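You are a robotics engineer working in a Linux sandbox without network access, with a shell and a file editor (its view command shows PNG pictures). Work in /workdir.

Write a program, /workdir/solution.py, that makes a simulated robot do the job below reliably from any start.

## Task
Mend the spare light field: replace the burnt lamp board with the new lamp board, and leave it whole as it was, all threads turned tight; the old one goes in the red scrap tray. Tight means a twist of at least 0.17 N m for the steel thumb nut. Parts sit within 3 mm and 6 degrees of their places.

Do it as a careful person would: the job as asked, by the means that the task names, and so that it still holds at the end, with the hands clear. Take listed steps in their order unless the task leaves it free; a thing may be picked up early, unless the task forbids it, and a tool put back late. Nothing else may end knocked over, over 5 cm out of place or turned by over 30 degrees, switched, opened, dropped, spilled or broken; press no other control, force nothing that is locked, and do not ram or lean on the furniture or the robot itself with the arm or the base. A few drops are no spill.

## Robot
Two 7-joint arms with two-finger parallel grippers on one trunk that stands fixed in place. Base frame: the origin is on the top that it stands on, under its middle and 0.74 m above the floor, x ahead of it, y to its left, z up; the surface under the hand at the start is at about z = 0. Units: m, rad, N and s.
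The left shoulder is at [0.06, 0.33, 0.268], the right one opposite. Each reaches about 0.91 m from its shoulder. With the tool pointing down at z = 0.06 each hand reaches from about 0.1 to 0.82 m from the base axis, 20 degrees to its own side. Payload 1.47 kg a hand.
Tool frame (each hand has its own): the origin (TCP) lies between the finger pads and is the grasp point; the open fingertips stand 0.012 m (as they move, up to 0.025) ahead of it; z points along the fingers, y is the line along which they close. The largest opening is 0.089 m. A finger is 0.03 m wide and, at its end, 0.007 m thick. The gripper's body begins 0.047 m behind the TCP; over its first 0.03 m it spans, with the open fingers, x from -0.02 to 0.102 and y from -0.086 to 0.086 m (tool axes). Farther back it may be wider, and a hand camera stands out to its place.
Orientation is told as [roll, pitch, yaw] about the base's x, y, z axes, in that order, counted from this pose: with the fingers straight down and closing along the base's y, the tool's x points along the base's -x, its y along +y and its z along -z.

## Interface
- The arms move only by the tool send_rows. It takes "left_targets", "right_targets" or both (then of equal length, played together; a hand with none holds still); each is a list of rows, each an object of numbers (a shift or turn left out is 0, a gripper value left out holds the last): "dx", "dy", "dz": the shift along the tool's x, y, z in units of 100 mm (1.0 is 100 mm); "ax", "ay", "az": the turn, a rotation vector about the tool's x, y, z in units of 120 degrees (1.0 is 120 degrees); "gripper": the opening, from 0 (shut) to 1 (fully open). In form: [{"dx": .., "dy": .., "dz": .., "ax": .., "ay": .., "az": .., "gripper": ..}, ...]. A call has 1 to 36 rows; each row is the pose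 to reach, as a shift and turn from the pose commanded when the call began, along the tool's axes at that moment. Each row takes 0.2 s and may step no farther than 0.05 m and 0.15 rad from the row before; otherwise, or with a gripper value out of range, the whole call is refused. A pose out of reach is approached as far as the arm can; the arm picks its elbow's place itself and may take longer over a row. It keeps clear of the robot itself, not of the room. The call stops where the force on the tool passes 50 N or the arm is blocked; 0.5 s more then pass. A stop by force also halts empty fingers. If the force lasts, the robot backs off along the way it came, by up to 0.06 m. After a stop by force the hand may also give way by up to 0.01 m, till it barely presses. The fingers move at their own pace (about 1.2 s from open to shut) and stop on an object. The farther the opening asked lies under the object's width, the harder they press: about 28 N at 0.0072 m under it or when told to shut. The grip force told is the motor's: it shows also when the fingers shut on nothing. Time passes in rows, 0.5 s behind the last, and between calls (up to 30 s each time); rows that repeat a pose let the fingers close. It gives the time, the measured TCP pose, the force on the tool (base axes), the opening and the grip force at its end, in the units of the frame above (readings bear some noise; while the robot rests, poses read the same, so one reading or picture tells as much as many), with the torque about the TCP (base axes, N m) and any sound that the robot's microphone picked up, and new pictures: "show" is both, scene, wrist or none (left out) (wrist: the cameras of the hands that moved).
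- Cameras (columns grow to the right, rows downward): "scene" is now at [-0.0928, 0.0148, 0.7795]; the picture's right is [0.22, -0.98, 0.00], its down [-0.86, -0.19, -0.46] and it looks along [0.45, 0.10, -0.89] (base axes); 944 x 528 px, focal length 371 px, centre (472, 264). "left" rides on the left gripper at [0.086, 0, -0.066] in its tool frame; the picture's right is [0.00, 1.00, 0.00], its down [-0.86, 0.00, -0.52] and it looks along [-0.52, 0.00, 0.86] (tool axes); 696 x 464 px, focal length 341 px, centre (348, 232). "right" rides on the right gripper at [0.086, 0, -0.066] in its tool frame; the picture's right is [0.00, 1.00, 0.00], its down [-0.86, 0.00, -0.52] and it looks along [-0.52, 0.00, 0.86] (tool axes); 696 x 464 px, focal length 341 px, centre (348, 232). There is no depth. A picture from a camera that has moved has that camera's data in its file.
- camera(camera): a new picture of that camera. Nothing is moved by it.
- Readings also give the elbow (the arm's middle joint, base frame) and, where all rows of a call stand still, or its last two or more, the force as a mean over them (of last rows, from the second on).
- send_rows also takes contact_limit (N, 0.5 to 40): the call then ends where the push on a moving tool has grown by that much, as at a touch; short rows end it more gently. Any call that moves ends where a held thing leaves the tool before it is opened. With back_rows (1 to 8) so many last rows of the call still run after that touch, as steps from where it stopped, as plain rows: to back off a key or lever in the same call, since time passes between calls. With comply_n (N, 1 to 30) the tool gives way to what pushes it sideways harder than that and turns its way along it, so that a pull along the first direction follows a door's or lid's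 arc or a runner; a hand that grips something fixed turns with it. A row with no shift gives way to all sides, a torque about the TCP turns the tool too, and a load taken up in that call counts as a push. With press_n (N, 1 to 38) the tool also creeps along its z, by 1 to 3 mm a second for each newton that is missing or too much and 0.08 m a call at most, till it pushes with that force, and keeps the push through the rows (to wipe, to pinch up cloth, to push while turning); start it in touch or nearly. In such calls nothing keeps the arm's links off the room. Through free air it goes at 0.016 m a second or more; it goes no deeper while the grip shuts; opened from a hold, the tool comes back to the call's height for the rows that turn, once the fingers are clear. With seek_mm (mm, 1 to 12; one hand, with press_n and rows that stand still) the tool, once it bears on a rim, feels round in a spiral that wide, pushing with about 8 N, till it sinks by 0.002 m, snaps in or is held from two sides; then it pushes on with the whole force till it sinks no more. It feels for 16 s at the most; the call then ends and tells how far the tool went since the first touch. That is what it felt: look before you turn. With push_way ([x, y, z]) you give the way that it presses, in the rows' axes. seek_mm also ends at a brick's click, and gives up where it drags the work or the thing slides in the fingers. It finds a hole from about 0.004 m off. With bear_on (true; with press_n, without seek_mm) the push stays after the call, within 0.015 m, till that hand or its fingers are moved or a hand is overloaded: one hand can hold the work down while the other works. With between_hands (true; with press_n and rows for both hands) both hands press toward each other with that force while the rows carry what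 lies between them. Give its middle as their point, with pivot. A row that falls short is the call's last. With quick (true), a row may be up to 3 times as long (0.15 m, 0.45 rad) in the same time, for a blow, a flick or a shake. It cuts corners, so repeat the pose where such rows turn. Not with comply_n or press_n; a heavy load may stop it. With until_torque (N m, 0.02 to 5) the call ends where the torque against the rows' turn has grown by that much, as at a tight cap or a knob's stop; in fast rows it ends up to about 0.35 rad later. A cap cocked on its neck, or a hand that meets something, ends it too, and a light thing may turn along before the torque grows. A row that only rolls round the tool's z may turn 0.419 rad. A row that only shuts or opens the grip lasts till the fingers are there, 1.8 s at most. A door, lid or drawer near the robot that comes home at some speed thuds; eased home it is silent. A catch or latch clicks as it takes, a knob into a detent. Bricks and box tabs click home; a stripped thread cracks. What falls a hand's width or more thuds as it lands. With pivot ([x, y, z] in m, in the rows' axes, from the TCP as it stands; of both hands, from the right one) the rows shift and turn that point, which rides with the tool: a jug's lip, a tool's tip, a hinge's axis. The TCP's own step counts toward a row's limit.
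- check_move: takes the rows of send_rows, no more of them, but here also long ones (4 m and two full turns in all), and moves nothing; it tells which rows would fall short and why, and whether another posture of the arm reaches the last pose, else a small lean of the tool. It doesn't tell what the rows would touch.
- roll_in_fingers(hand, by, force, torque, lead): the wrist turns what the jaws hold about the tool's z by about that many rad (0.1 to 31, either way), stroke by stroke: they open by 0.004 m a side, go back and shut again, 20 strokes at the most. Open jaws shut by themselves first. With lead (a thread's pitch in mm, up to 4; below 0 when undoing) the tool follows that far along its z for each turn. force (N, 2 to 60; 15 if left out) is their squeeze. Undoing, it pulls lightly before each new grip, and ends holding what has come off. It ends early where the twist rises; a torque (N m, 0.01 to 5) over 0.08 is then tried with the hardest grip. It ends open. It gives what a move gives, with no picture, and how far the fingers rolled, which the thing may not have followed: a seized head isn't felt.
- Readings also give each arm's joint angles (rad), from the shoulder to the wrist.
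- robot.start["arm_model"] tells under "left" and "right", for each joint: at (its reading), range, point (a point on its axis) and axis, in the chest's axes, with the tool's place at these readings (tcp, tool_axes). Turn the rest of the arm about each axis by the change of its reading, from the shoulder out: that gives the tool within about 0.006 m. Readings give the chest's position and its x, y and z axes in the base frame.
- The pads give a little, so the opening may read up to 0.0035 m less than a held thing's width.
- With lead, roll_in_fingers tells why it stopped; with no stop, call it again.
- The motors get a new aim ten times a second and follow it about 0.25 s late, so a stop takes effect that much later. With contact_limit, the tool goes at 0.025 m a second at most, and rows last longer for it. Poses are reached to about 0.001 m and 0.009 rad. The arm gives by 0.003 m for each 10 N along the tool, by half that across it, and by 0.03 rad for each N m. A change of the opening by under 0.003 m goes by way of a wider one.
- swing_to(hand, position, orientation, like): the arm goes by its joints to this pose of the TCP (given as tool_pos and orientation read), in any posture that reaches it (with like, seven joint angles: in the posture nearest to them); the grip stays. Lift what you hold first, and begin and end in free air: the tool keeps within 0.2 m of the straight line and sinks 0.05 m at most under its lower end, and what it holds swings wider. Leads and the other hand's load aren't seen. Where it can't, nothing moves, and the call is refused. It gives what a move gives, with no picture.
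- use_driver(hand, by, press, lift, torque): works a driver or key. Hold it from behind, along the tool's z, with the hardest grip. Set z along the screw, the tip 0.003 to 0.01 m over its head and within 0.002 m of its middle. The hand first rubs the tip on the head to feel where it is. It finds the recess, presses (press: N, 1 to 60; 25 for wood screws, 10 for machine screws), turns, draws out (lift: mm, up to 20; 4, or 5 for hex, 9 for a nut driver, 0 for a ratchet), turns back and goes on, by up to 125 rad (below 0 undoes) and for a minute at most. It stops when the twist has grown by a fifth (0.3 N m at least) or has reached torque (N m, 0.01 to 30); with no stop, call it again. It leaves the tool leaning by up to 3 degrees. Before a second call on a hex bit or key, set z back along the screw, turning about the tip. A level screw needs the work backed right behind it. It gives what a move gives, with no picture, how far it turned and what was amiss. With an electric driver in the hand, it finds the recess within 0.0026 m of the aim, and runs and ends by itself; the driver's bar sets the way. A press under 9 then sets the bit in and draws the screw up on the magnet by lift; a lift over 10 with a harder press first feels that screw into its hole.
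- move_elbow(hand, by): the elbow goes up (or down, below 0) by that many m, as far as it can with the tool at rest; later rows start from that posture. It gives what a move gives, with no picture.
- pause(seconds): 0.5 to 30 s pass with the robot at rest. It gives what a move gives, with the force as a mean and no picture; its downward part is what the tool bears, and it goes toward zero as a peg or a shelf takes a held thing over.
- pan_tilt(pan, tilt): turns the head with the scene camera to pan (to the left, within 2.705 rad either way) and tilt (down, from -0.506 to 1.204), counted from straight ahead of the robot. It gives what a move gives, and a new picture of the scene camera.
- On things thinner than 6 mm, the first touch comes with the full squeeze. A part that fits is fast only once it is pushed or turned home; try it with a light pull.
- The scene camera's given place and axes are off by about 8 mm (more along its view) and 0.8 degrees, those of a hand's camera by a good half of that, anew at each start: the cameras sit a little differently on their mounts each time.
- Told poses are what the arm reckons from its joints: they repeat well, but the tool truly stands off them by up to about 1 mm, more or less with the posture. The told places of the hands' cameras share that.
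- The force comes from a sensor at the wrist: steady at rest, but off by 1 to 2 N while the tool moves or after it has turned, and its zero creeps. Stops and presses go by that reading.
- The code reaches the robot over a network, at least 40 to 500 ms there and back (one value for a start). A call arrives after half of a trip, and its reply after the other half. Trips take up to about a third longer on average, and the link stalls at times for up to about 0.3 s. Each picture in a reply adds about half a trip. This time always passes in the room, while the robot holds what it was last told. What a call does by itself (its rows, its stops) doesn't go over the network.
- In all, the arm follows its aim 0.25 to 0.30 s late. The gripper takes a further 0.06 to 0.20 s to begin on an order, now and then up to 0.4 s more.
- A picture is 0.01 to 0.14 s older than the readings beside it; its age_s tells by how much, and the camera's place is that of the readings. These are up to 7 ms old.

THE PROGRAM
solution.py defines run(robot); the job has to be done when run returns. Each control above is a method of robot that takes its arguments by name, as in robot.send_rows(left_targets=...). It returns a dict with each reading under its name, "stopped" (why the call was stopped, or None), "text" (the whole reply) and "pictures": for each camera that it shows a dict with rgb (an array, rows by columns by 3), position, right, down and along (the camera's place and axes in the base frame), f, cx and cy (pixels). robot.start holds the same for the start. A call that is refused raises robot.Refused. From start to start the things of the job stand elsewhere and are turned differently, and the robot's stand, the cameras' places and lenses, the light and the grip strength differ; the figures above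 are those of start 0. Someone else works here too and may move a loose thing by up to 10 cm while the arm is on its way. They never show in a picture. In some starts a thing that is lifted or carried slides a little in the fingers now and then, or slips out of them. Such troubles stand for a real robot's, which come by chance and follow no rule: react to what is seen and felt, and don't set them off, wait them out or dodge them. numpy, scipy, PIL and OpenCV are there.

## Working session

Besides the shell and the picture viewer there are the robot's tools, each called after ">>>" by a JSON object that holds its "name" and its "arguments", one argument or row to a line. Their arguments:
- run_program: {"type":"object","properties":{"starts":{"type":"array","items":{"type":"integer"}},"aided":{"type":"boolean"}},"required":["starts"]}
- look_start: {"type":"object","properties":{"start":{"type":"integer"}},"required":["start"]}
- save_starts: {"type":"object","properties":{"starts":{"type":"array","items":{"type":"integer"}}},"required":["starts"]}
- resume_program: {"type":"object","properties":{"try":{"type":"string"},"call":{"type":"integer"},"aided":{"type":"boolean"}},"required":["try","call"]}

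Start 0 reads:
time_s: 0.0
left_tool_pos: [0.3831, 0.2592, 0.318]
left_orientation: [0.003, -0.002, 0.002]
left_contact_force: [0.0, 0.0, 0.0]
left_torque: [0.0, 0.0, 0.0]
left_grip_width: 0.0888
left_grasp_force: 0.0
left_joint angles: [1.412, -0.859, -0.787, 2.215, -0.569, 1.606, -2.332]
left_elbow: [0.065, 0.5309, 0.4879]
right_tool_pos: [0.3817, -0.0889, 0.3226]
right_orientation: [0.0, 0.0, -0.002]
right_contact_force: [0.0, 0.0, 0.0]
right_torque: [0.0, 0.0, 0.0]
right_grip_width: 0.0888
right_grasp_force: 0.1
right_joint angles: [0.789, -0.264, -0.126, 2.04, -0.033, 1.363, -2.466]
right_elbow: [0.046, -0.353, 0.5642]
chest position: [0.0001, 0.0, 0.2681]
chest axes: [[1.0, 0.0, 0.0], [0.0, 1.0, 0.0], [0.0, 0.0, 1.0]]
head pan, tilt: [0.218, 1.089]
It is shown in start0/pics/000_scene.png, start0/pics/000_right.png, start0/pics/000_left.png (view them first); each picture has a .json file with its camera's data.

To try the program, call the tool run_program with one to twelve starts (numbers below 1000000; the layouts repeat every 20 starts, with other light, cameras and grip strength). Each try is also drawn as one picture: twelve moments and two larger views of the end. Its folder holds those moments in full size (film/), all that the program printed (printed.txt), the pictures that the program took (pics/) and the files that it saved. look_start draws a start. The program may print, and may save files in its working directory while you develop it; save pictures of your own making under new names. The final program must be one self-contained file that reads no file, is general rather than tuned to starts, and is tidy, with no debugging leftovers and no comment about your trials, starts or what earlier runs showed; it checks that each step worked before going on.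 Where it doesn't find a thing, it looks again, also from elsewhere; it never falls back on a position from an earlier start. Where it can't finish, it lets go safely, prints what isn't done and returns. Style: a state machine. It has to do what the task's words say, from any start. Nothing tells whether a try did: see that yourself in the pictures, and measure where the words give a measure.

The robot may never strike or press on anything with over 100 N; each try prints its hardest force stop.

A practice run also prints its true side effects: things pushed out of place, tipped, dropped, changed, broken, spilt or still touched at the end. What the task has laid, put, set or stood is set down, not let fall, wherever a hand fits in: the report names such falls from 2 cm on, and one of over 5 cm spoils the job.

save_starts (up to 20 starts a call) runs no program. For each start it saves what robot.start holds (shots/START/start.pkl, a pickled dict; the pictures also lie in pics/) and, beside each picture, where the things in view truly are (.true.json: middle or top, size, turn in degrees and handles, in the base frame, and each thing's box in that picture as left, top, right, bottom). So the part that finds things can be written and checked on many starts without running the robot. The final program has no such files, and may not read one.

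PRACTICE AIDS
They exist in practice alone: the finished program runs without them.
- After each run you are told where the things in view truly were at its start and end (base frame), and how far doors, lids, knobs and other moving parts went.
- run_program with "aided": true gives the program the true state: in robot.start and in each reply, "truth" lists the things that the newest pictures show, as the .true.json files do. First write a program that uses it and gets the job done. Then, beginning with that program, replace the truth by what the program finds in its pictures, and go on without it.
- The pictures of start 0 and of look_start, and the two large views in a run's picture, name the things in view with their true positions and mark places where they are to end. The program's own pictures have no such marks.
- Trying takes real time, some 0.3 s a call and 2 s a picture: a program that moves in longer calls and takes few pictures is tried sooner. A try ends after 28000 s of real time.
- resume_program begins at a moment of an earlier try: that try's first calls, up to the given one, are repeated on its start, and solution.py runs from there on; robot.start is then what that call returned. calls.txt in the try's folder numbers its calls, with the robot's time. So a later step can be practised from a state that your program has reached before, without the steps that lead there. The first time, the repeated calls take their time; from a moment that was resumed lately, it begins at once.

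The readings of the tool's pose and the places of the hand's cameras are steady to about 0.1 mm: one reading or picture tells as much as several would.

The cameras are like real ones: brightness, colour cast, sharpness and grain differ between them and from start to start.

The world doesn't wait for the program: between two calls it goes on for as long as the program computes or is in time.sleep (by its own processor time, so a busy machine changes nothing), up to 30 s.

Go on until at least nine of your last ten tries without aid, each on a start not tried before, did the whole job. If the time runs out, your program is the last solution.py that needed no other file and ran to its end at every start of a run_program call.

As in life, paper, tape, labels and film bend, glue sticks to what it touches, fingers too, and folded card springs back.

```bash
cd /workdir && ls -laR . | head -50 && cat start0/pics/*.json | head -150
```

```text
.:
total 16
drwxr-xr-x  4 agent agent 4096 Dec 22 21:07 .
drwxr-xr-x 22 root  root  4096 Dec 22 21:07 ..
drwxr-xr-x  2 agent agent 4096 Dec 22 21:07 pics
drwxr-xr-x  3 agent agent 4096 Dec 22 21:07 start0

./pics:
total 8
drwxr-xr-x 2 agent agent 4096 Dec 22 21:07 .
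drwxr-xr-x 4 agent agent 4096 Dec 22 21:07 ..

./start0:
total 12
drwxr-xr-x 3 agent agent 4096 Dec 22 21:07 .
drwxr-xr-x 4 agent agent 4096 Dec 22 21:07 ..
drwxr-xr-x 2 agent agent 4096 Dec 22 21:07 pics

./start0/pics:
total 1536
drwxr-xr-x 2 agent agent   4096 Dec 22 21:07 .
drwxr-xr-x 3 agent agent   4096 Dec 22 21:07 ..
-rw-r--r-- 1 agent agent    193 Jan  1  1970 000_left.json
-rw-r--r-- 1 agent agent 382436 Jan  1  1970 000_left.png
-rw-r--r-- 1 agent agent    195 Jan  1  1970 000_right.json
-rw-r--r-- 1 agent agent 477379 Jan  1  1970 000_right.png
-rw-r--r-- 1 agent agent    198 Jan  1  1970 000_scene.json
-rw-r--r-- 1 agent agent 687996 Jan  1  1970 000_scene.png
{"position": [0.2969, 0.2596, 0.3842], "right": [-0.0004, 1.0, 0.0033], "down": [0.8548, -0.0014, 0.519], "along": [0.519, 0.003, -0.8548], "f": 340.8, "cx": 348.0, "cy": 232.0, "age_s": 0.113}{"position": [0.2952, -0.0897, 0.3885], "right": [0.002, 1.0, 0.0001], "down": [0.8558, -0.0018, 0.5174], "along": [0.5174, -0.001, -0.8558], "f": 340.8, "cx": 348.0, "cy": 232.0, "age_s": 0.127}{"position": [-0.0928, 0.0148, 0.7795], "right": [0.2159, -0.9764, 0.0], "down": [-0.865, -0.1912, -0.4639], "along": [0.4529, 0.1001, -0.8859], "f": 370.6, "cx": 472.0, "cy": 264.0, "age_s": 0.123}
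```

View /workdir/start0/pics/000_scene.png

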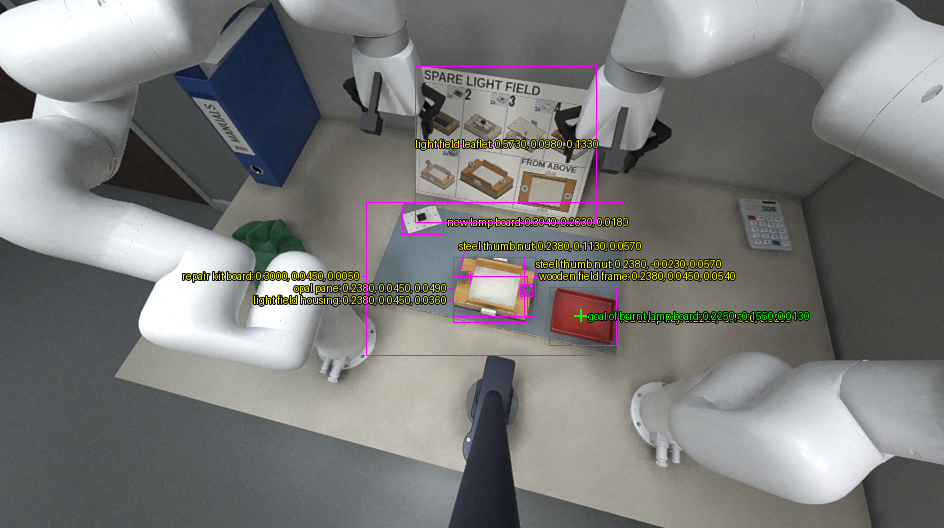

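View /workdir/start0/pics/000_right.png

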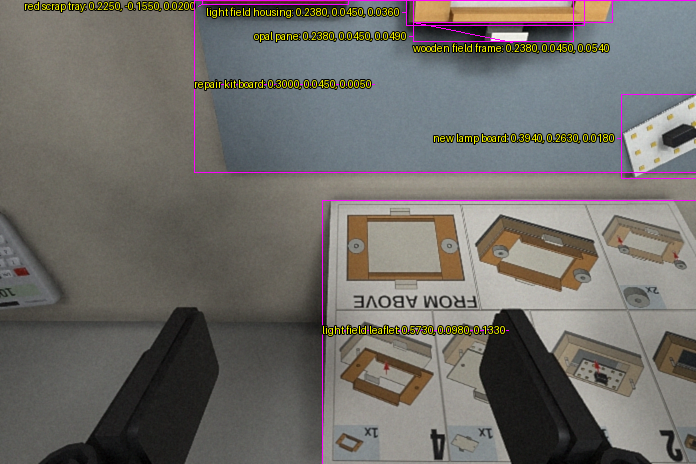

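View /workdir/start0/pics/000_left.png

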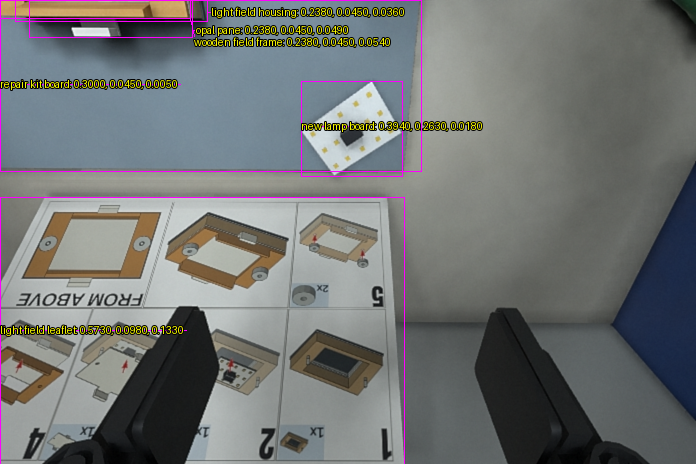

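>>> {"name": "save_starts", "arguments": {
  "starts": [0,1,2,3,4,5,6,7,8,9,10,11,12,13,14,15,16,17,18,19]
}}

```text
shots/0: start.pkl, pics/000_scene.true.json, pics/000_right.true.json, pics/000_left.true.json
shots/1: start.pkl, pics/000_scene.true.json, pics/000_right.true.json, pics/000_left.true.json
shots/2: start.pkl, pics/000_scene.true.json, pics/000_right.true.json, pics/000_left.true.json
shots/3: start.pkl, pics/000_scene.true.json, pics/000_right.true.json, pics/000_left.true.json
shots/4: start.pkl, pics/000_scene.true.json, pics/000_right.true.json, pics/000_left.true.json
shots/5: start.pkl, pics/000_scene.true.json, pics/000_right.true.json, pics/000_left.true.json
shots/6: start.pkl, pics/000_scene.true.json, pics/000_right.true.json, pics/000_left.true.json
shots/7: start.pkl, pics/000_scene.true.json, pics/000_right.true.json, pics/000_left.true.json
shots/8: start.pkl, pics/000_scene.true.json, pics/000_right.true.json, pics/000_left.true.json
shots/9: start.pkl, pics/000_scene.true.json, pics/000_right.true.json, pics/000_left.true.json
shots/10: start.pkl, pics/000_scene.true.json, pics/000_right.true.json, pics/000_left.true.json
shots/11: start.pkl, pics/000_scene.true.json, pics/000_right.true.json, pics/000_left.true.json
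shots/12: start.pkl, pics/000_scene.true.json, pics/000_right.true.json, pics/000_left.true.json
shots/13: start.pkl, pics/000_scene.true.json, pics/000_right.true.json, pics/000_left.true.json
shots/14: start.pkl, pics/000_scene.true.json, pics/000_right.true.json, pics/000_left.true.json
shots/15: start.pkl, pics/000_scene.true.json, pics/000_right.true.json, pics/000_left.true.json
shots/16: start.pkl, pics/000_scene.true.json, pics/000_right.true.json, pics/000_left.true.json
shots/17: start.pkl, pics/000_scene.true.json, pics/000_right.true.json, pics/000_left.true.json
shots/18: start.pkl, pics/000_scene.true.json, pics/000_right.true.json, pics/000_left.true.json
shots/19: start.pkl, pics/000_scene.true.json, pics/000_right.true.json, pics/000_left.true.json
```

```bash
cd /workdir && nproc && free -g && python3 -c "import sys, numpy, scipy, cv2, PIL; print(sys.version, numpy.__version__, scipy.__version__, cv2.__version__, PIL.__version__)"; pip list 2>/dev/null | head -50
```

```text
2
               total        used        free      shared  buff/cache   available
Mem:               3           0           3           0           0           3
Swap:              0           0           0
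3.13.15 (main, Aug  5 2026, 12:25:43) [GCC 15.3.0] 2.3.5 1.16.1 4.12.0 12.3.0
```

```bash
cd /workdir && ls shots/0 shots/0/pics && cat shots/0/pics/000_scene.true.json | python3 -m json.tool --compact; python3 -c "
import pickle
d=pickle.load(open('shots/0/start.pkl','rb'))
for k,v in d.items():
    if k=='pictures':
        for c,p in v.items():
            print(c,{a:(b if a!='rgb' else (b.shape,b.dtype)) for a,b in p.items()})
    else: print(k,repr(v))
"
```

```text
shots/0:
pics
start.pkl

shots/0/pics:
000_left.json
000_left.png
000_left.true.json
000_right.json
000_right.png
000_right.true.json
000_scene.json
000_scene.png
000_scene.true.json
{"time_s":0.0,"things":[{"name":"light field housing","centre":[0.238,0.045,0.036],"size":[0.164,0.108,0.053],"yaw":-90.0,"tilt":0,"foot_top_z":[0.009,0.062],"box":[453,276,527,322]},{"name":"new lamp board","centre":[0.394,0.263,0.018],"size":[0.09,0.062,0.018],"yaw":-56.0,"tilt":0,"foot_top_z":[0.009,0.027],"box":[402,205,443,234]},{"name":"opal pane","centre":[0.238,0.045,0.049],"size":[0.16,0.132,0.016],"yaw":-90.0,"tilt":0,"foot_top_z":[0.041,0.057],"box":[453,257,524,316]},{"name":"wooden field frame","centre":[0.238,0.045,0.054],"size":[0.16,0.104,0.02],"yaw":-90.0,"tilt":0,"foot_top_z":[0.044,0.064],"box":[453,257,535,316]},{"name":"steel thumb nut","centre":[0.238,0.113,0.057],"size":[0.025,0.025,0.014],"yaw":-90.0,"tilt":0,"foot_top_z":[0.05,0.064],"box":[459,271,470,283]},{"name":"steel thumb nut","centre":[0.238,-0.023,0.057],"size":[0.025,0.025,0.014],"yaw":-90.0,"tilt":0,"foot_top_z":[0.05,0.064],"box":[520,284,532,296]},{"name":"scrap tray","top":[0.225,-0.155,0.013],"size":[0.122,0.092],"yaw":90.0},{"name":"light field leaflet","centre":[0.573,0.098,0.133],"size":[0.42,0.193,0.265],"yaw":-90.0,"tilt":0,"foot_top_z":[0.0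,0.265],"box":[415,66,596,222]},{"name":"red scrap tray","centre":[0.225,-0.155,0.02],"size":[0.13,0.1,0.022],"yaw":-90.0,"tilt":0,"foot_top_z":[0.009,0.031],"box":[549,287,616,345]},{"name":"repair kit board","centre":[0.3,0.045,0.005],"size":[0.56,0.28,0.009],"yaw":-90.0,"tilt":0,"foot_top_z":[0.0,0.009],"box":[366,202,623,355]}]}
stopped None
text 'time_s: 0.0\nleft_tool_pos: [0.3831, 0.2592, 0.318]\nleft_orientation: [0.003, -0.002, 0.002]\nleft_contact_force: [0.0, 0.0, 0.0]\nleft_torque: [0.0, 0.0, 0.0]\nleft_grip_width: 0.0888\nleft_grasp_force: 0.0\nleft_joint angles: [1.412, -0.859, -0.787, 2.215, -0.569, 1.606, -2.332]\nleft_elbow: [0.065, 0.5309, 0.4879]\nright_tool_pos: [0.3817, -0.0889, 0.3226]\nright_orientation: [0.0, 0.0, -0.002]\nright_contact_force: [0.0, 0.0, 0.0]\nright_torque: [0.0, 0.0, 0.0]\nright_grip_width: 0.0888\nright_grasp_force: 0.1\nright_joint angles: [0.789, -0.264, -0.126, 2.04, -0.033, 1.363, -2.466]\nright_elbow: [0.046, -0.353, 0.5642]\nchest position: [0.0001, 0.0, 0.2681]\nchest axes: [[1.0, 0.0, 0.0], [0.0, 1.0, 0.0], [0.0, 0.0, 1.0]]\nhead pan, tilt: [0.218, 1.089]'
time_s 0.0
left_tool_pos [0.3831, 0.2592, 0.318]
left_orientation [0.003, -0.002, 0.002]
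left_contact_force [0.0, 0.0, 0.0]
left_torque [0.0, 0.0, 0.0]
left_grip_width 0.0888
left_grasp_force 0.0
left_joint angles [1.412, -0.859, -0.787, 2.215, -0.569, 1.606, -2.332]
left_elbow [0.065, 0.5309, 0.4879]
right_tool_pos [0.3817, -0.0889, 0.3226]
right_orientation [0.0, 0.0, -0.002]
right_contact_force [0.0, 0.0, 0.0]
right_torque [0.0, 0.0, 0.0]
right_grip_width 0.0888
right_grasp_force 0.1
right_joint angles [0.789, -0.264, -0.126, 2.04, -0.033, 1.363, -2.466]
right_elbow [0.046, -0.353, 0.5642]
chest position [0.0001, 0.0, 0.2681]
chest axes [[1.0, 0.0, 0.0], [0.0, 1.0, 0.0], [0.0, 0.0, 1.0]]
head pan, tilt [0.218, 1.089]
scene {'position': array([-0.0928,  0.0148,  0.7795]), 'right': array([ 0.2159, -0.9764,  0.    ]), 'down': array([-0.865 , -0.1912, -0.4639]), 'along': array([ 0.4529,  0.1001, -0.8859]), 'f': 370.6, 'cx': 472.0, 'cy': 264.0, 'age_s': 0.123, 'rgb': ((528, 944, 3), dtype('uint8'))}
right {'position': array([ 0.2952, -0.0897,  0.3885]), 'right': array([2.e-03, 1.e+00, 1.e-04]), 'down': array([ 0.8558, -0.0018,  0.5174]), 'along': array([ 0.5174, -0.001 , -0.8558]), 'f': 340.8, 'cx': 348.0, 'cy': 232.0, 'age_s': 0.127, 'rgb': ((464, 696, 3), dtype('uint8'))}
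left {'position': array([0.2969, 0.2596, 0.3842]), 'right': array([-4.0e-04,  1.0e+00,  3.3e-03]), 'down': array([ 0.8548, -0.0014,  0.519 ]), 'along': array([ 0.519 ,  0.003 , -0.8548]), 'f': 340.8, 'cx': 348.0, 'cy': 232.0, 'age_s': 0.113, 'rgb': ((464, 696, 3), dtype('uint8'))}
arm_model {'left': {'at': [1.41162, -0.85783, -0.78697, 2.2143, -0.56898, 1.60658, -2.33176], 'range': [[-3.05433, 3.05433], [-2.02458, 2.05949], [-3.05433, 3.05433], [-0.05236, 3.15905], [-3.05433, 3.05433], [-1.65806, 3.10669], [-3.05433, 3.05433]], 'point': [[0.06, 0.33, 0.0], [0.06, 0.33, 0.0], [0.0249, 0.5488, 0.1917], [0.0654, 0.5308, 0.2197], [0.3302, 0.3135, 0.297], [0.3302, 0.3135, 0.297], [0.3828, 0.2588, 0.1999]], 'axis': [[0.0, 0.0, -1.0], [0.9874, 0.1585, 0.0], [0.1199, -0.7469, -0.654], [0.6236, 0.5692, -0.5358], [-0.6899, 0.7231, -0.0348], [0.7234, 0.6904, 0.0032], [-0.0017, -0.0029, 1.0]], 'slides': [False, False, False, False, False, False, False], 'tcp': [0.3831, 0.2592, 0.0501], 'tool_axes': [[-1.0, -0.0012, -0.0017], [-0.0012, 1.0, 0.0029], [0.0017, 0.0029, -1.0]]}, 'right': {'at': [0.78889, -0.26407, -0.12619, 2.04116, -0.03368, 1.3631, -2.46667], 'range': [[-3.05433, 3.05433], [-2.02458, 2.05949], [-3.05433, 3.05433], [-0.05236, 3.15905], [-3.05433, 3.05433], [-1.65806, 3.10669], [-3.05433, 3.05433]], 'point': [[0.06, -0.33, 0.0], [0.06, -0.33, 0.0], [0.0061, -0.3843, 0.2829], [0.0462, -0.3532, 0.2965], [0.3222, -0.1362, 0.3015], [0.3222, -0.1362, 0.3015], [0.3816, -0.0888, 0.2044]], 'axis': [[0.0, 0.0, 1.0], [-0.7095, 0.7047, 0.0], [-0.1839, -0.1852, 0.9653], [-0.6182, 0.7853, 0.0329], [0.7646, 0.6105, -0.2067], [-0.624, 0.7814, -0.0001], [-0.0003, -0.0004, -1.0]], 'slides': [False, False, False, False, False, False, False], 'tcp': [0.3816, -0.0889, 0.0546], 'tool_axes':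 [[-1.0, 0.001, 0.0003], [0.001, 1.0, -0.0004], [-0.0003, -0.0004, -1.0]]}}
```

```bash
cd /workdir && python3 -c "
import pickle,json
for s in range(20):
    d=pickle.load(open(f'shots/{s}/start.pkl','rb'))
    print('==',s,d['left_tool_pos'],d['right_tool_pos'],d['left_orientation'],d['right_orientation'],d['head pan, tilt'],d['chest position'],d['pictures']['scene']['position'],d['pictures']['scene']['f'],d['pictures']['left']['f'],d['pictures']['right']['f'], d['arm_model']['left']['point'][0],d['arm_model']['right']['point'][0])
    t=json.load(open(f'shots/{s}/pics/000_scene.true.json'))
    for x in t['things']:
        if x['name'] in ('opal pane','scrap tray'): continue
        print('   ',x['name'],x.get('centre'),x['size'],x['yaw'],x.get('foot_top_z'))
"
python3 -c "
from PIL import Image
for k in range(0,20,4):
    W=Image.new('RGB',(944*2,528*2))
    for i in range(4):
        W.paste(Image.open(f'/workdir/shots/{k+i}/pics/000_scene.png'),((i%2)*944,(i//2)*528))
    W.save(f'/workdir/pics/m{k}.png')
"
```

```text
== 0 [0.3831, 0.2592, 0.318] [0.3817, -0.0889, 0.3226] [0.003, -0.002, 0.002] [0.0, 0.0, -0.002] [0.218, 1.089] [0.0001, 0.0, 0.2681] [-0.0928  0.0148  0.7795] 370.6 340.8 340.8 [0.06, 0.33, 0.0] [0.06, -0.33, 0.0]
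    light field housing [0.238, 0.045, 0.036] [0.164, 0.108, 0.053] -90.0 [0.009, 0.062]
    new lamp board [0.394, 0.263, 0.018] [0.09, 0.062, 0.018] -56.0 [0.009, 0.027]
    wooden field frame [0.238, 0.045, 0.054] [0.16, 0.104, 0.02] -90.0 [0.044, 0.064]
    steel thumb nut [0.238, 0.113, 0.057] [0.025, 0.025, 0.014] -90.0 [0.05, 0.064]
    steel thumb nut [0.238, -0.023, 0.057] [0.025, 0.025, 0.014] -90.0 [0.05, 0.064]
    light field leaflet [0.573, 0.098, 0.133] [0.42, 0.193, 0.265] -90.0 [0.0, 0.265]
    red scrap tray [0.225, -0.155, 0.02] [0.13, 0.1, 0.022] -90.0 [0.009, 0.031]
    repair kit board [0.3, 0.045, 0.005] [0.56, 0.28, 0.009] -90.0 [0.0, 0.009]
== 1 [0.3522, 0.171, 0.3525] [0.3829, -0.082, 0.3597] [0.002, 0.0, -0.002] [0.0, 0.0, 0.0] [0.197, 1.094] [-0.0, -0.0, 0.2679] [-0.0931  0.0133  0.7792] 419.9 340.8 340.8 [0.06, 0.33, 0.0] [0.06, -0.33, 0.0]
    light field housing [0.238, 0.045, 0.036] [0.164, 0.108, 0.053] -90.0 [0.009, 0.062]
    new lamp board [0.396, 0.262, 0.018] [0.09, 0.062, 0.018] -112.0 [0.009, 0.027]
    wooden field frame [0.238, 0.045, 0.054] [0.16, 0.104, 0.02] -90.0 [0.044, 0.064]
    steel thumb nut [0.238, 0.113, 0.057] [0.025, 0.025, 0.014] -90.0 [0.05, 0.064]
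    steel thumb nut [0.238, -0.023, 0.057] [0.025, 0.025, 0.014] -90.0 [0.05, 0.064]
    light field leaflet [0.562, -0.002, 0.133] [0.42, 0.193, 0.265] -92.0 [0.0, 0.265]
    repair kit board [0.3, 0.045, 0.005] [0.56, 0.28, 0.009] -90.0 [0.0, 0.009]
    red scrap tray [0.225, -0.155, 0.02] [0.13, 0.1, 0.022] -90.0 [0.009, 0.031]
== 2 [0.4372, 0.1501, 0.2661] [0.3486, -0.178, 0.3421] [0.002, 0.002, -0.002] [0.0, 0.0, 0.002] [0.134, 1.063] [-0.0, 0.0001, 0.2679] [-0.09    0.0095  0.7813] 327.5 340.8 340.8 [0.06, 0.33, 0.0] [0.06, -0.33, 0.0]
    light field housing [0.288, -0.005, 0.036] [0.164, 0.108, 0.053] -90.0 [0.009, 0.062]
    new lamp board [0.449, 0.28, 0.017] [0.09, 0.062, 0.018] 98.0 [0.0, 0.035]
    wooden field frame [0.288, -0.005, 0.054] [0.16, 0.104, 0.02] -90.0 [0.044, 0.064]
    steel thumb nut [0.288, 0.063, 0.057] [0.025, 0.025, 0.014] -90.0 [0.05, 0.064]
    steel thumb nut [0.288, -0.073, 0.057] [0.025, 0.025, 0.014] -90.0 [0.05, 0.064]
    repair kit board [0.35, -0.005, 0.005] [0.56, 0.28, 0.009] -90.0 [0.0, 0.009]
    light field leaflet [0.617, -0.062, 0.133] [0.42, 0.193, 0.265] -88.0 [0.0, 0.265]
    red scrap tray [0.275, -0.205, 0.02] [0.13, 0.1, 0.022] -90.0 [0.009, 0.031]
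== 3 [0.3581, 0.1598, 0.3461] [0.3742, -0.1167, 0.3435] [0.0, 0.0, 0.004] [0.0, -0.002, 0.0] [-0.206, 1.14] [0.0, 0.0001, 0.268] [-0.0966 -0.0132  0.7762] 408.4 340.8 340.8 [0.06, 0.33, 0.0] [0.06, -0.33, 0.0]
    light field housing [0.238, 0.045, 0.036] [0.164, 0.108, 0.053] -90.0 [0.009, 0.062]
    new lamp board [0.388, 0.141, 0.018] [0.09, 0.062, 0.018] 165.0 [0.009, 0.027]
    wooden field frame [0.238, 0.045, 0.054] [0.16, 0.104, 0.02] -90.0 [0.044, 0.064]
    steel thumb nut [0.238, 0.113, 0.057] [0.025, 0.025, 0.014] -90.0 [0.05, 0.064]
    steel thumb nut [0.238, -0.023, 0.057] [0.025, 0.025, 0.014] -90.0 [0.05, 0.064]
    light field leaflet [0.565, 0.053, 0.133] [0.42, 0.193, 0.265] -89.0 [0.0, 0.265]
    red scrap tray [0.225, -0.155, 0.02] [0.13, 0.1, 0.022] -90.0 [0.009, 0.031]
    repair kit board [0.3, 0.045, 0.005] [0.56, 0.28, 0.009] -90.0 [0.0, 0.009]
== 4 [0.4178, 0.1975, 0.3154] [0.368, -0.1339, 0.3247] [0.0, 0.002, 0.0] [0.0, 0.0, 0.0] [-0.195, 1.138] [-0.0001, 0.0, 0.268] [-0.0965 -0.0127  0.7762] 374.5 340.8 340.8 [0.06, 0.33, 0.0] [0.06, -0.33, 0.0]
    light field housing [0.238, 0.045, 0.036] [0.164, 0.108, 0.053] -90.0 [0.009, 0.062]
    new lamp board [0.389, 0.125, 0.018] [0.09, 0.062, 0.018] -104.0 [0.009, 0.027]
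    wooden field frame [0.238, 0.045, 0.054] [0.16, 0.104, 0.02] -90.0 [0.044, 0.064]
    steel thumb nut [0.238, 0.113, 0.057] [0.025, 0.025, 0.014] -90.0 [0.05, 0.064]
    steel thumb nut [0.238, -0.023, 0.057] [0.025, 0.025, 0.014] -90.0 [0.05, 0.064]
    light field leaflet [0.57, 0.019, 0.133] [0.42, 0.193, 0.265] -87.0 [0.0, 0.265]
    red scrap tray [0.225, -0.155, 0.02] [0.13, 0.1, 0.022] -90.0 [0.009, 0.031]
    repair kit board [0.3, 0.045, 0.005] [0.56, 0.28, 0.009] -90.0 [0.0, 0.009]
== 5 [0.4107, 0.2946, 0.3188] [0.489, -0.0687, 0.2651] [-0.002, -0.002, 0.002] [0.0, 0.0, 0.0] [0.175, 1.054] [0.0, 0.0, 0.2679] [-0.0896  0.0124  0.7821] 342.7 340.8 340.8 [0.06, 0.33, 0.0] [0.06, -0.33, 0.0]
    light field housing [0.288, 0.095, 0.036] [0.164, 0.108, 0.053] -90.0 [0.009, 0.062]
    new lamp board [0.438, 0.249, 0.018] [0.09, 0.062, 0.018] 69.0 [0.009, 0.027]
    wooden field frame [0.288, 0.095, 0.054] [0.16, 0.104, 0.02] -90.0 [0.044, 0.064]
    steel thumb nut [0.288, 0.163, 0.057] [0.025, 0.025, 0.014] -90.0 [0.05, 0.064]
    steel thumb nut [0.288, 0.027, 0.057] [0.025, 0.025, 0.014] -90.0 [0.05, 0.064]
    light field leaflet [0.628, 0.129, 0.133] [0.42, 0.193, 0.265] -90.0 [0.0, 0.265]
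    red scrap tray [0.275, -0.105, 0.02] [0.13, 0.1, 0.022] -90.0 [0.009, 0.031]
    repair kit board [0.35, 0.095, 0.005] [0.56, 0.28, 0.009] -90.0 [0.0, 0.009]
== 6 [0.4202, 0.1931, 0.3076] [0.383, -0.0815, 0.3585] [0.002, 0.0, -0.002] [0.0, 0.0, 0.0] [0.126, 1.101] [0.0001, 0.0, 0.2681] [-0.0925  0.0085  0.7781] 352.3 340.8 340.8 [0.06, 0.33, 0.0] [0.06, -0.33, 0.0]
    light field housing [0.238, 0.045, 0.036] [0.164, 0.108, 0.053] -90.0 [0.009, 0.062]
    new lamp board [0.394, 0.328, 0.018] [0.09, 0.062, 0.018] -78.0 [0.0, 0.035]
    wooden field frame [0.238, 0.045, 0.054] [0.16, 0.104, 0.02] -90.0 [0.044, 0.064]
    steel thumb nut [0.238, 0.113, 0.057] [0.025, 0.025, 0.014] -90.0 [0.05, 0.064]
    steel thumb nut [0.238, -0.023, 0.057] [0.025, 0.025, 0.014] -90.0 [0.05, 0.064]
    light field leaflet [0.582, 0.018, 0.133] [0.42, 0.193, 0.265] -90.0 [0.0, 0.265]
    repair kit board [0.3, 0.045, 0.005] [0.56, 0.28, 0.009] -90.0 [0.0, 0.009]
    red scrap tray [0.225, -0.155, 0.02] [0.13, 0.1, 0.022] -90.0 [0.009, 0.031]
== 7 [0.4089, 0.2173, 0.2817] [0.382, -0.0866, 0.3136] [0.0, 0.0, 0.002] [0.0, 0.0, 0.0] [-0.403, 0.979] [-0.0001, -0.0, 0.268] [-0.0894 -0.0301  0.7875] 329.0 340.8 340.8 [0.06, 0.33, 0.0] [0.06, -0.33, 0.0]
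    light field housing [0.238, 0.045, 0.036] [0.164, 0.108, 0.053] -90.0 [0.009, 0.062]
    new lamp board [0.386, 0.025, 0.018] [0.09, 0.062, 0.018] 101.0 [0.009, 0.027]
    wooden field frame [0.238, 0.045, 0.054] [0.16, 0.104, 0.02] -90.0 [0.044, 0.064]
    steel thumb nut [0.238, 0.113, 0.057] [0.025, 0.025, 0.014] -90.0 [0.05, 0.064]
    steel thumb nut [0.238, -0.023, 0.057] [0.025, 0.025, 0.014] -90.0 [0.05, 0.064]
    light field leaflet [0.573, 0.021, 0.133] [0.42, 0.193, 0.265] -91.0 [0.0, 0.265]
    repair kit board [0.3, 0.045, 0.005] [0.56, 0.28, 0.009] -90.0 [0.0, 0.009]
    red scrap tray [0.225, -0.155, 0.02] [0.13, 0.1, 0.022] -90.0 [0.009, 0.031]
== 8 [0.3831, 0.2588, 0.3427] [0.387, -0.0567, 0.321] [0.0, -0.002, 0.0] [0.0, 0.002, 0.0] [0.262, 1.075] [-0.0001, -0.0, 0.2682] [-0.0926  0.018   0.7805] 349.2 340.8 340.8 [0.06, 0.33, 0.0] [0.06, -0.33, 0.0]
    light field housing [0.288, 0.095, 0.036] [0.164, 0.108, 0.053] -90.0 [0.009, 0.062]
    new lamp board [0.43, 0.295, 0.018] [0.09, 0.062, 0.018] -90.0 [0.009, 0.027]
    wooden field frame [0.288, 0.095, 0.054] [0.16, 0.104, 0.02] -90.0 [0.044, 0.064]
    steel thumb nut [0.288, 0.163, 0.057] [0.025, 0.025, 0.014] -90.0 [0.05, 0.064]
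    steel thumb nut [0.288, 0.027, 0.057] [0.025, 0.025, 0.014] -90.0 [0.05, 0.064]
    red scrap tray [0.275, -0.105, 0.02] [0.13, 0.1, 0.022] -90.0 [0.009, 0.031]
    light field leaflet [0.605, 0.095, 0.133] [0.42, 0.193, 0.265] -90.0 [0.0, 0.265]
    repair kit board [0.35, 0.095, 0.005] [0.56, 0.28, 0.009] -90.0 [0.0, 0.009]
== 9 [0.3345, 0.2045, 0.3506] [0.3754, -0.1108, 0.2941] [0.0, 0.0, 0.002] [0.0, -0.002, 0.002] [0.075, 1.086] [-0.0003, -0.0001, 0.2679] [-0.091   0.0051  0.7795] 392.4 340.8 340.8 [0.06, 0.33, 0.0] [0.06, -0.33, 0.0]
    light field housing [0.238, 0.045, 0.036] [0.164, 0.108, 0.053] -90.0 [0.009, 0.062]
    new lamp board [0.4, 0.263, 0.018] [0.09, 0.062, 0.018] -91.0 [0.009, 0.027]
    wooden field frame [0.238, 0.045, 0.054] [0.16, 0.104, 0.02] -90.0 [0.044, 0.064]
    steel thumb nut [0.238, 0.113, 0.057] [0.025, 0.025, 0.014] -90.0 [0.05, 0.064]
    steel thumb nut [0.238, -0.023, 0.057] [0.025, 0.025, 0.014] -90.0 [0.05, 0.064]
    light field leaflet [0.554, 0.004, 0.133] [0.42, 0.193, 0.265] -90.0 [0.0, 0.265]
    red scrap tray [0.225, -0.155, 0.02] [0.13, 0.1, 0.022] -90.0 [0.009, 0.031]
    repair kit board [0.3, 0.045, 0.005] [0.56, 0.28, 0.009] -90.0 [0.0, 0.009]
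== 10 [0.3885, 0.0505, 0.3318] [0.3666, -0.2828, 0.3249] [0.001, 0.0, 0.0] [0.0, -0.002, 0.0] [-0.169, 1.066] [0.0, 0.0001, 0.268] [-0.0905 -0.0119  0.7811] 423.6 340.8 340.8 [0.06, 0.33, 0.0] [0.06, -0.33, 0.0]
    light field housing [0.288, -0.055, 0.036] [0.164, 0.108, 0.053] -90.0 [0.009, 0.062]
    new lamp board [0.44, 0.172, 0.018] [0.09, 0.062, 0.018] -23.0 [0.009, 0.027]
    wooden field frame [0.288, -0.055, 0.054] [0.16, 0.104, 0.02] -90.0 [0.044, 0.064]
    steel thumb nut [0.288, 0.013, 0.057] [0.025, 0.025, 0.014] -90.0 [0.05, 0.064]
    steel thumb nut [0.288, -0.123, 0.057] [0.025, 0.025, 0.014] -90.0 [0.05, 0.064]
    red scrap tray [0.275, -0.255, 0.02] [0.13, 0.1, 0.022] -90.0 [0.009, 0.031]
    light field leaflet [0.613, -0.01, 0.133] [0.42, 0.193, 0.265] -90.0 [0.0, 0.265]
    repair kit board [0.35, -0.055, 0.005] [0.56, 0.28, 0.009] -90.0 [0.0, 0.009]
== 11 [0.4083, 0.2174, 0.3215] [0.4508, -0.1039, 0.2679] [0.0, 0.0, 0.002] [0.0, 0.0, 0.0] [0.072, 1.114] [0.0001, 0.0001, 0.2679] [-0.0933  0.0048  0.7779] 404.6 340.8 340.8 [0.06, 0.33, 0.0] [0.06, -0.33, 0.0]
    light field housing [0.224, 0.048, 0.036] [0.164, 0.108, 0.053] -90.0 [0.009, 0.062]
    new lamp board [0.391, 0.109, 0.018] [0.09, 0.062, 0.018] -94.0 [0.009, 0.027]
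    wooden field frame [0.224, 0.048, 0.054] [0.16, 0.104, 0.02] -90.0 [0.044, 0.064]
    steel thumb nut [0.224, 0.116, 0.057] [0.025, 0.025, 0.014] -90.0 [0.05, 0.064]
    steel thumb nut [0.225, -0.02, 0.057] [0.025, 0.025, 0.014] -90.0 [0.05, 0.064]
    light field leaflet [0.568, 0.179, 0.133] [0.42, 0.193, 0.265] -86.0 [0.0, 0.265]
    repair kit board [0.286, 0.049, 0.005] [0.56, 0.28, 0.009] -90.0 [0.0, 0.009]
    red scrap tray [0.212, -0.152, 0.02] [0.13, 0.1, 0.022] -90.0 [0.009, 0.031]
== 12 [0.376, 0.2695, 0.307] [0.389, -0.0479, 0.3025] [-0.002, 0.0, 0.0] [0.0, 0.0, 0.0] [-0.136, 1.107] [0.0002, -0.0, 0.2681] [-0.0933 -0.0091  0.7784] 345.5 340.8 340.8 [0.06, 0.33, 0.0] [0.06, -0.33, 0.0]
    light field housing [0.288, 0.095, 0.036] [0.164, 0.108, 0.053] -90.0 [0.009, 0.062]
    new lamp board [0.433, 0.146, 0.018] [0.09, 0.062, 0.018] 8.0 [0.009, 0.027]
    wooden field frame [0.288, 0.095, 0.054] [0.16, 0.104, 0.02] -90.0 [0.044, 0.064]
    steel thumb nut [0.288, 0.163, 0.057] [0.025, 0.025, 0.014] -90.0 [0.05, 0.064]
    steel thumb nut [0.288, 0.027, 0.057] [0.025, 0.025, 0.014] -90.0 [0.05, 0.064]
    red scrap tray [0.275, -0.105, 0.02] [0.13, 0.1, 0.022] -90.0 [0.009, 0.031]
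    repair kit board [0.35, 0.095, 0.005] [0.56, 0.28, 0.009] -90.0 [0.0, 0.009]
    light field leaflet [0.621, 0.106, 0.133] [0.42, 0.193, 0.265] -93.0 [0.0, 0.265]
== 13 [0.3756, 0.1112, 0.2959] [0.3206, -0.2247, 0.3641] [0.0, 0.0, 0.002] [0.0, 0.0, 0.0] [-0.185, 1.121] [0.0, 0.0001, 0.2681] [-0.095  -0.0122  0.7774] 323.8 340.8 340.8 [0.06, 0.33, 0.0] [0.06, -0.33, 0.0]
    light field housing [0.238, -0.005, 0.036] [0.164, 0.108, 0.053] -90.0 [0.009, 0.062]
    new lamp board [0.386, 0.118, 0.018] [0.09, 0.062, 0.018] -96.0 [0.009, 0.027]
    wooden field frame [0.238, -0.005, 0.054] [0.16, 0.104, 0.02] -90.0 [0.044, 0.064]
    steel thumb nut [0.238, 0.063, 0.057] [0.025, 0.025, 0.014] -90.0 [0.05, 0.064]
    steel thumb nut [0.238, -0.073, 0.057] [0.025, 0.025, 0.014] -90.0 [0.05, 0.064]
    light field leaflet [0.556, 0.009, 0.133] [0.42, 0.193, 0.265] -91.0 [0.0, 0.265]
    repair kit board [0.3, -0.005, 0.005] [0.56, 0.28, 0.009] -90.0 [0.0, 0.009]
    red scrap tray [0.225, -0.205, 0.02] [0.13, 0.1, 0.022] -90.0 [0.009, 0.031]
== 14 [0.4735, 0.1408, 0.2546] [0.4441, -0.3107, 0.2699] [0.0, 0.0, 0.002] [-0.002, -0.002, 0.002] [-0.117, 1.155] [0.0001, 0.0002, 0.268] [-0.0969 -0.0075  0.7752] 415.5 340.8 340.8 [0.06, 0.33, 0.0] [0.06, -0.33, 0.0]
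    light field housing [0.226, -0.004, 0.036] [0.164, 0.108, 0.053] -89.0 [0.009, 0.062]
    new lamp board [0.395, 0.295, 0.016] [0.09, 0.062, 0.018] -89.0 [0.0, 0.031]
    wooden field frame [0.226, -0.004, 0.054] [0.16, 0.104, 0.02] -89.0 [0.044, 0.064]
    steel thumb nut [0.225, 0.064, 0.057] [0.025, 0.025, 0.014] -89.0 [0.05, 0.064]
    steel thumb nut [0.226, -0.072, 0.057] [0.025, 0.025, 0.014] -89.0 [0.05, 0.064]
    light field leaflet [0.546, -0.017, 0.133] [0.42, 0.193, 0.265] -91.0 [0.0, 0.265]
    repair kit board [0.288, -0.003, 0.005] [0.56, 0.28, 0.009] -89.0 [0.0, 0.009]
    red scrap tray [0.215, -0.204, 0.02] [0.13, 0.1, 0.022] -89.0 [0.009, 0.031]
    calculator [0.575, -0.625, 0.01] [0.1, 0.145, 0.02] -82.0 [0.0, 0.02]
== 15 [0.3887, 0.047, 0.2962] [0.3608, -0.2908, 0.3185] [0.0, 0.0, 0.0] [-0.002, -0.003, 0.0] [-0.007, 1.035] [0.0002, -0.0003, 0.2677] [-8.720e-02 -5.000e-04  7.834e-01] 315.7 340.8 340.8 [0.06, 0.33, 0.0] [0.06, -0.33, 0.0]
    light field housing [0.288, -0.055, 0.036] [0.164, 0.108, 0.053] -90.0 [0.009, 0.062]
    new lamp board [0.448, 0.21, 0.018] [0.09, 0.062, 0.018] -115.0 [0.009, 0.027]
    wooden field frame [0.288, -0.055, 0.054] [0.16, 0.104, 0.02] -90.0 [0.044, 0.064]
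    steel thumb nut [0.288, 0.013, 0.057] [0.025, 0.025, 0.014] -90.0 [0.05, 0.064]
    steel thumb nut [0.288, -0.123, 0.057] [0.025, 0.025, 0.014] -90.0 [0.05, 0.064]
    repair kit board [0.35, -0.055, 0.005] [0.56, 0.28, 0.009] -90.0 [0.0, 0.009]
    red scrap tray [0.275, -0.255, 0.02] [0.13, 0.1, 0.022] -90.0 [0.009, 0.031]
    light field leaflet [0.622, -0.038, 0.133] [0.42, 0.193, 0.265] -92.0 [0.0, 0.265]
== 16 [0.3649, 0.1419, 0.3516] [0.3933, -0.2435, 0.3362] [0.0, 0.0, 0.001] [0.0, 0.0, 0.0] [0.058, 1.091] [0.0001, 0.0, 0.268] [-0.0916  0.0039  0.7793] 414.0 340.8 340.8 [0.06, 0.33, 0.0] [0.06, -0.33, 0.0]
    light field housing [0.238, -0.005, 0.036] [0.164, 0.108, 0.053] -90.0 [0.009, 0.062]
    new lamp board [0.401, 0.263, 0.018] [0.09, 0.062, 0.018] -103.0 [0.009, 0.027]
    wooden field frame [0.238, -0.005, 0.054] [0.16, 0.104, 0.02] -90.0 [0.044, 0.064]
    steel thumb nut [0.238, 0.063, 0.057] [0.025, 0.025, 0.014] -90.0 [0.05, 0.064]
    steel thumb nut [0.238, -0.073, 0.057] [0.025, 0.025, 0.014] -90.0 [0.05, 0.064]
    red scrap tray [0.225, -0.205, 0.02] [0.13, 0.1, 0.022] -90.0 [0.009, 0.031]
    light field leaflet [0.558, -0.026, 0.133] [0.42, 0.193, 0.265] -90.0 [0.0, 0.265]
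    repair kit board [0.3, -0.005, 0.005] [0.56, 0.28, 0.009] -90.0 [0.0, 0.009]
== 17 [0.3841, 0.2579, 0.3097] [0.3892, -0.0424, 0.2989] [0.0, 0.002, 0.002] [0.0, 0.002, 0.0] [-0.124, 1.093] [-0.0001, 0.0002, 0.2679] [-0.092  -0.0085  0.7793] 359.8 340.8 340.8 [0.06, 0.33, 0.0] [0.06, -0.33, 0.0]
    light field housing [0.288, 0.095, 0.036] [0.164, 0.108, 0.053] -90.0 [0.009, 0.062]
    new lamp board [0.433, 0.101, 0.018] [0.09, 0.062, 0.018] -97.0 [0.009, 0.027]
    wooden field frame [0.288, 0.095, 0.054] [0.16, 0.104, 0.02] -90.0 [0.044, 0.064]
    steel thumb nut [0.288, 0.163, 0.057] [0.025, 0.025, 0.014] -90.0 [0.05, 0.064]
    steel thumb nut [0.288, 0.027, 0.057] [0.025, 0.025, 0.014] -90.0 [0.05, 0.064]
    red scrap tray [0.275, -0.105, 0.02] [0.13, 0.1, 0.022] -90.0 [0.009, 0.031]
    light field leaflet [0.617, 0.021, 0.133] [0.42, 0.193, 0.265] -88.0 [0.0, 0.265]
    repair kit board [0.35, 0.095, 0.005] [0.56, 0.28, 0.009] -90.0 [0.0, 0.009]
== 18 [0.3834, 0.2601, 0.3587] [0.3798, -0.0931, 0.3336] [0.0, -0.003, 0.0] [0.001, 0.0, 0.002] [-0.066, 1.14] [0.0, -0.0, 0.2681] [-0.0955 -0.0043  0.7762] 328.3 340.8 340.8 [0.06, 0.33, 0.0] [0.06, -0.33, 0.0]
    light field housing [0.238, 0.045, 0.036] [0.164, 0.108, 0.053] -90.0 [0.009, 0.062]
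    new lamp board [0.41, 0.341, 0.016] [0.09, 0.062, 0.018] 122.0 [0.0, 0.032]
    wooden field frame [0.238, 0.045, 0.054] [0.16, 0.104, 0.02] -90.0 [0.044, 0.064]
    steel thumb nut [0.238, 0.113, 0.057] [0.025, 0.025, 0.014] -90.0 [0.05, 0.064]
    steel thumb nut [0.238, -0.023, 0.057] [0.025, 0.025, 0.014] -90.0 [0.05, 0.064]
    light field leaflet [0.573, 0.015, 0.133] [0.42, 0.193, 0.265] -89.0 [0.0, 0.265]
    red scrap tray [0.225, -0.155, 0.02] [0.13, 0.1, 0.022] -90.0 [0.009, 0.031]
    repair kit board [0.3, 0.045, 0.005] [0.56, 0.28, 0.009] -90.0 [0.0, 0.009]
== 19 [0.4079, 0.2183, 0.2843] [0.4314, -0.1671, 0.2737] [-0.004, 0.0, 0.0] [0.0, 0.0, 0.002] [-0.007, 1.107] [-0.0001, 0.0001, 0.2679] [-9.270e-02 -5.000e-04  7.783e-01] 351.4 340.8 340.8 [0.06, 0.33, 0.0] [0.06, -0.33, 0.0]
    light field housing [0.238, 0.045, 0.036] [0.164, 0.108, 0.053] -90.0 [0.009, 0.062]
    new lamp board [0.388, 0.292, 0.018] [0.09, 0.062, 0.018] -9.0 [0.009, 0.027]
    wooden field frame [0.238, 0.045, 0.054] [0.16, 0.104, 0.02] -90.0 [0.044, 0.064]
    steel thumb nut [0.238, 0.113, 0.057] [0.025, 0.025, 0.014] -90.0 [0.05, 0.064]
    steel thumb nut [0.238, -0.023, 0.057] [0.025, 0.025, 0.014] -90.0 [0.05, 0.064]
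    light field leaflet [0.57, 0.083, 0.133] [0.42, 0.193, 0.265] -88.0 [0.0, 0.265]
    red scrap tray [0.225, -0.155, 0.02] [0.13, 0.1, 0.022] -90.0 [0.009, 0.031]
    repair kit board [0.3, 0.045, 0.005] [0.56, 0.28, 0.009] -90.0 [0.0, 0.009]
```

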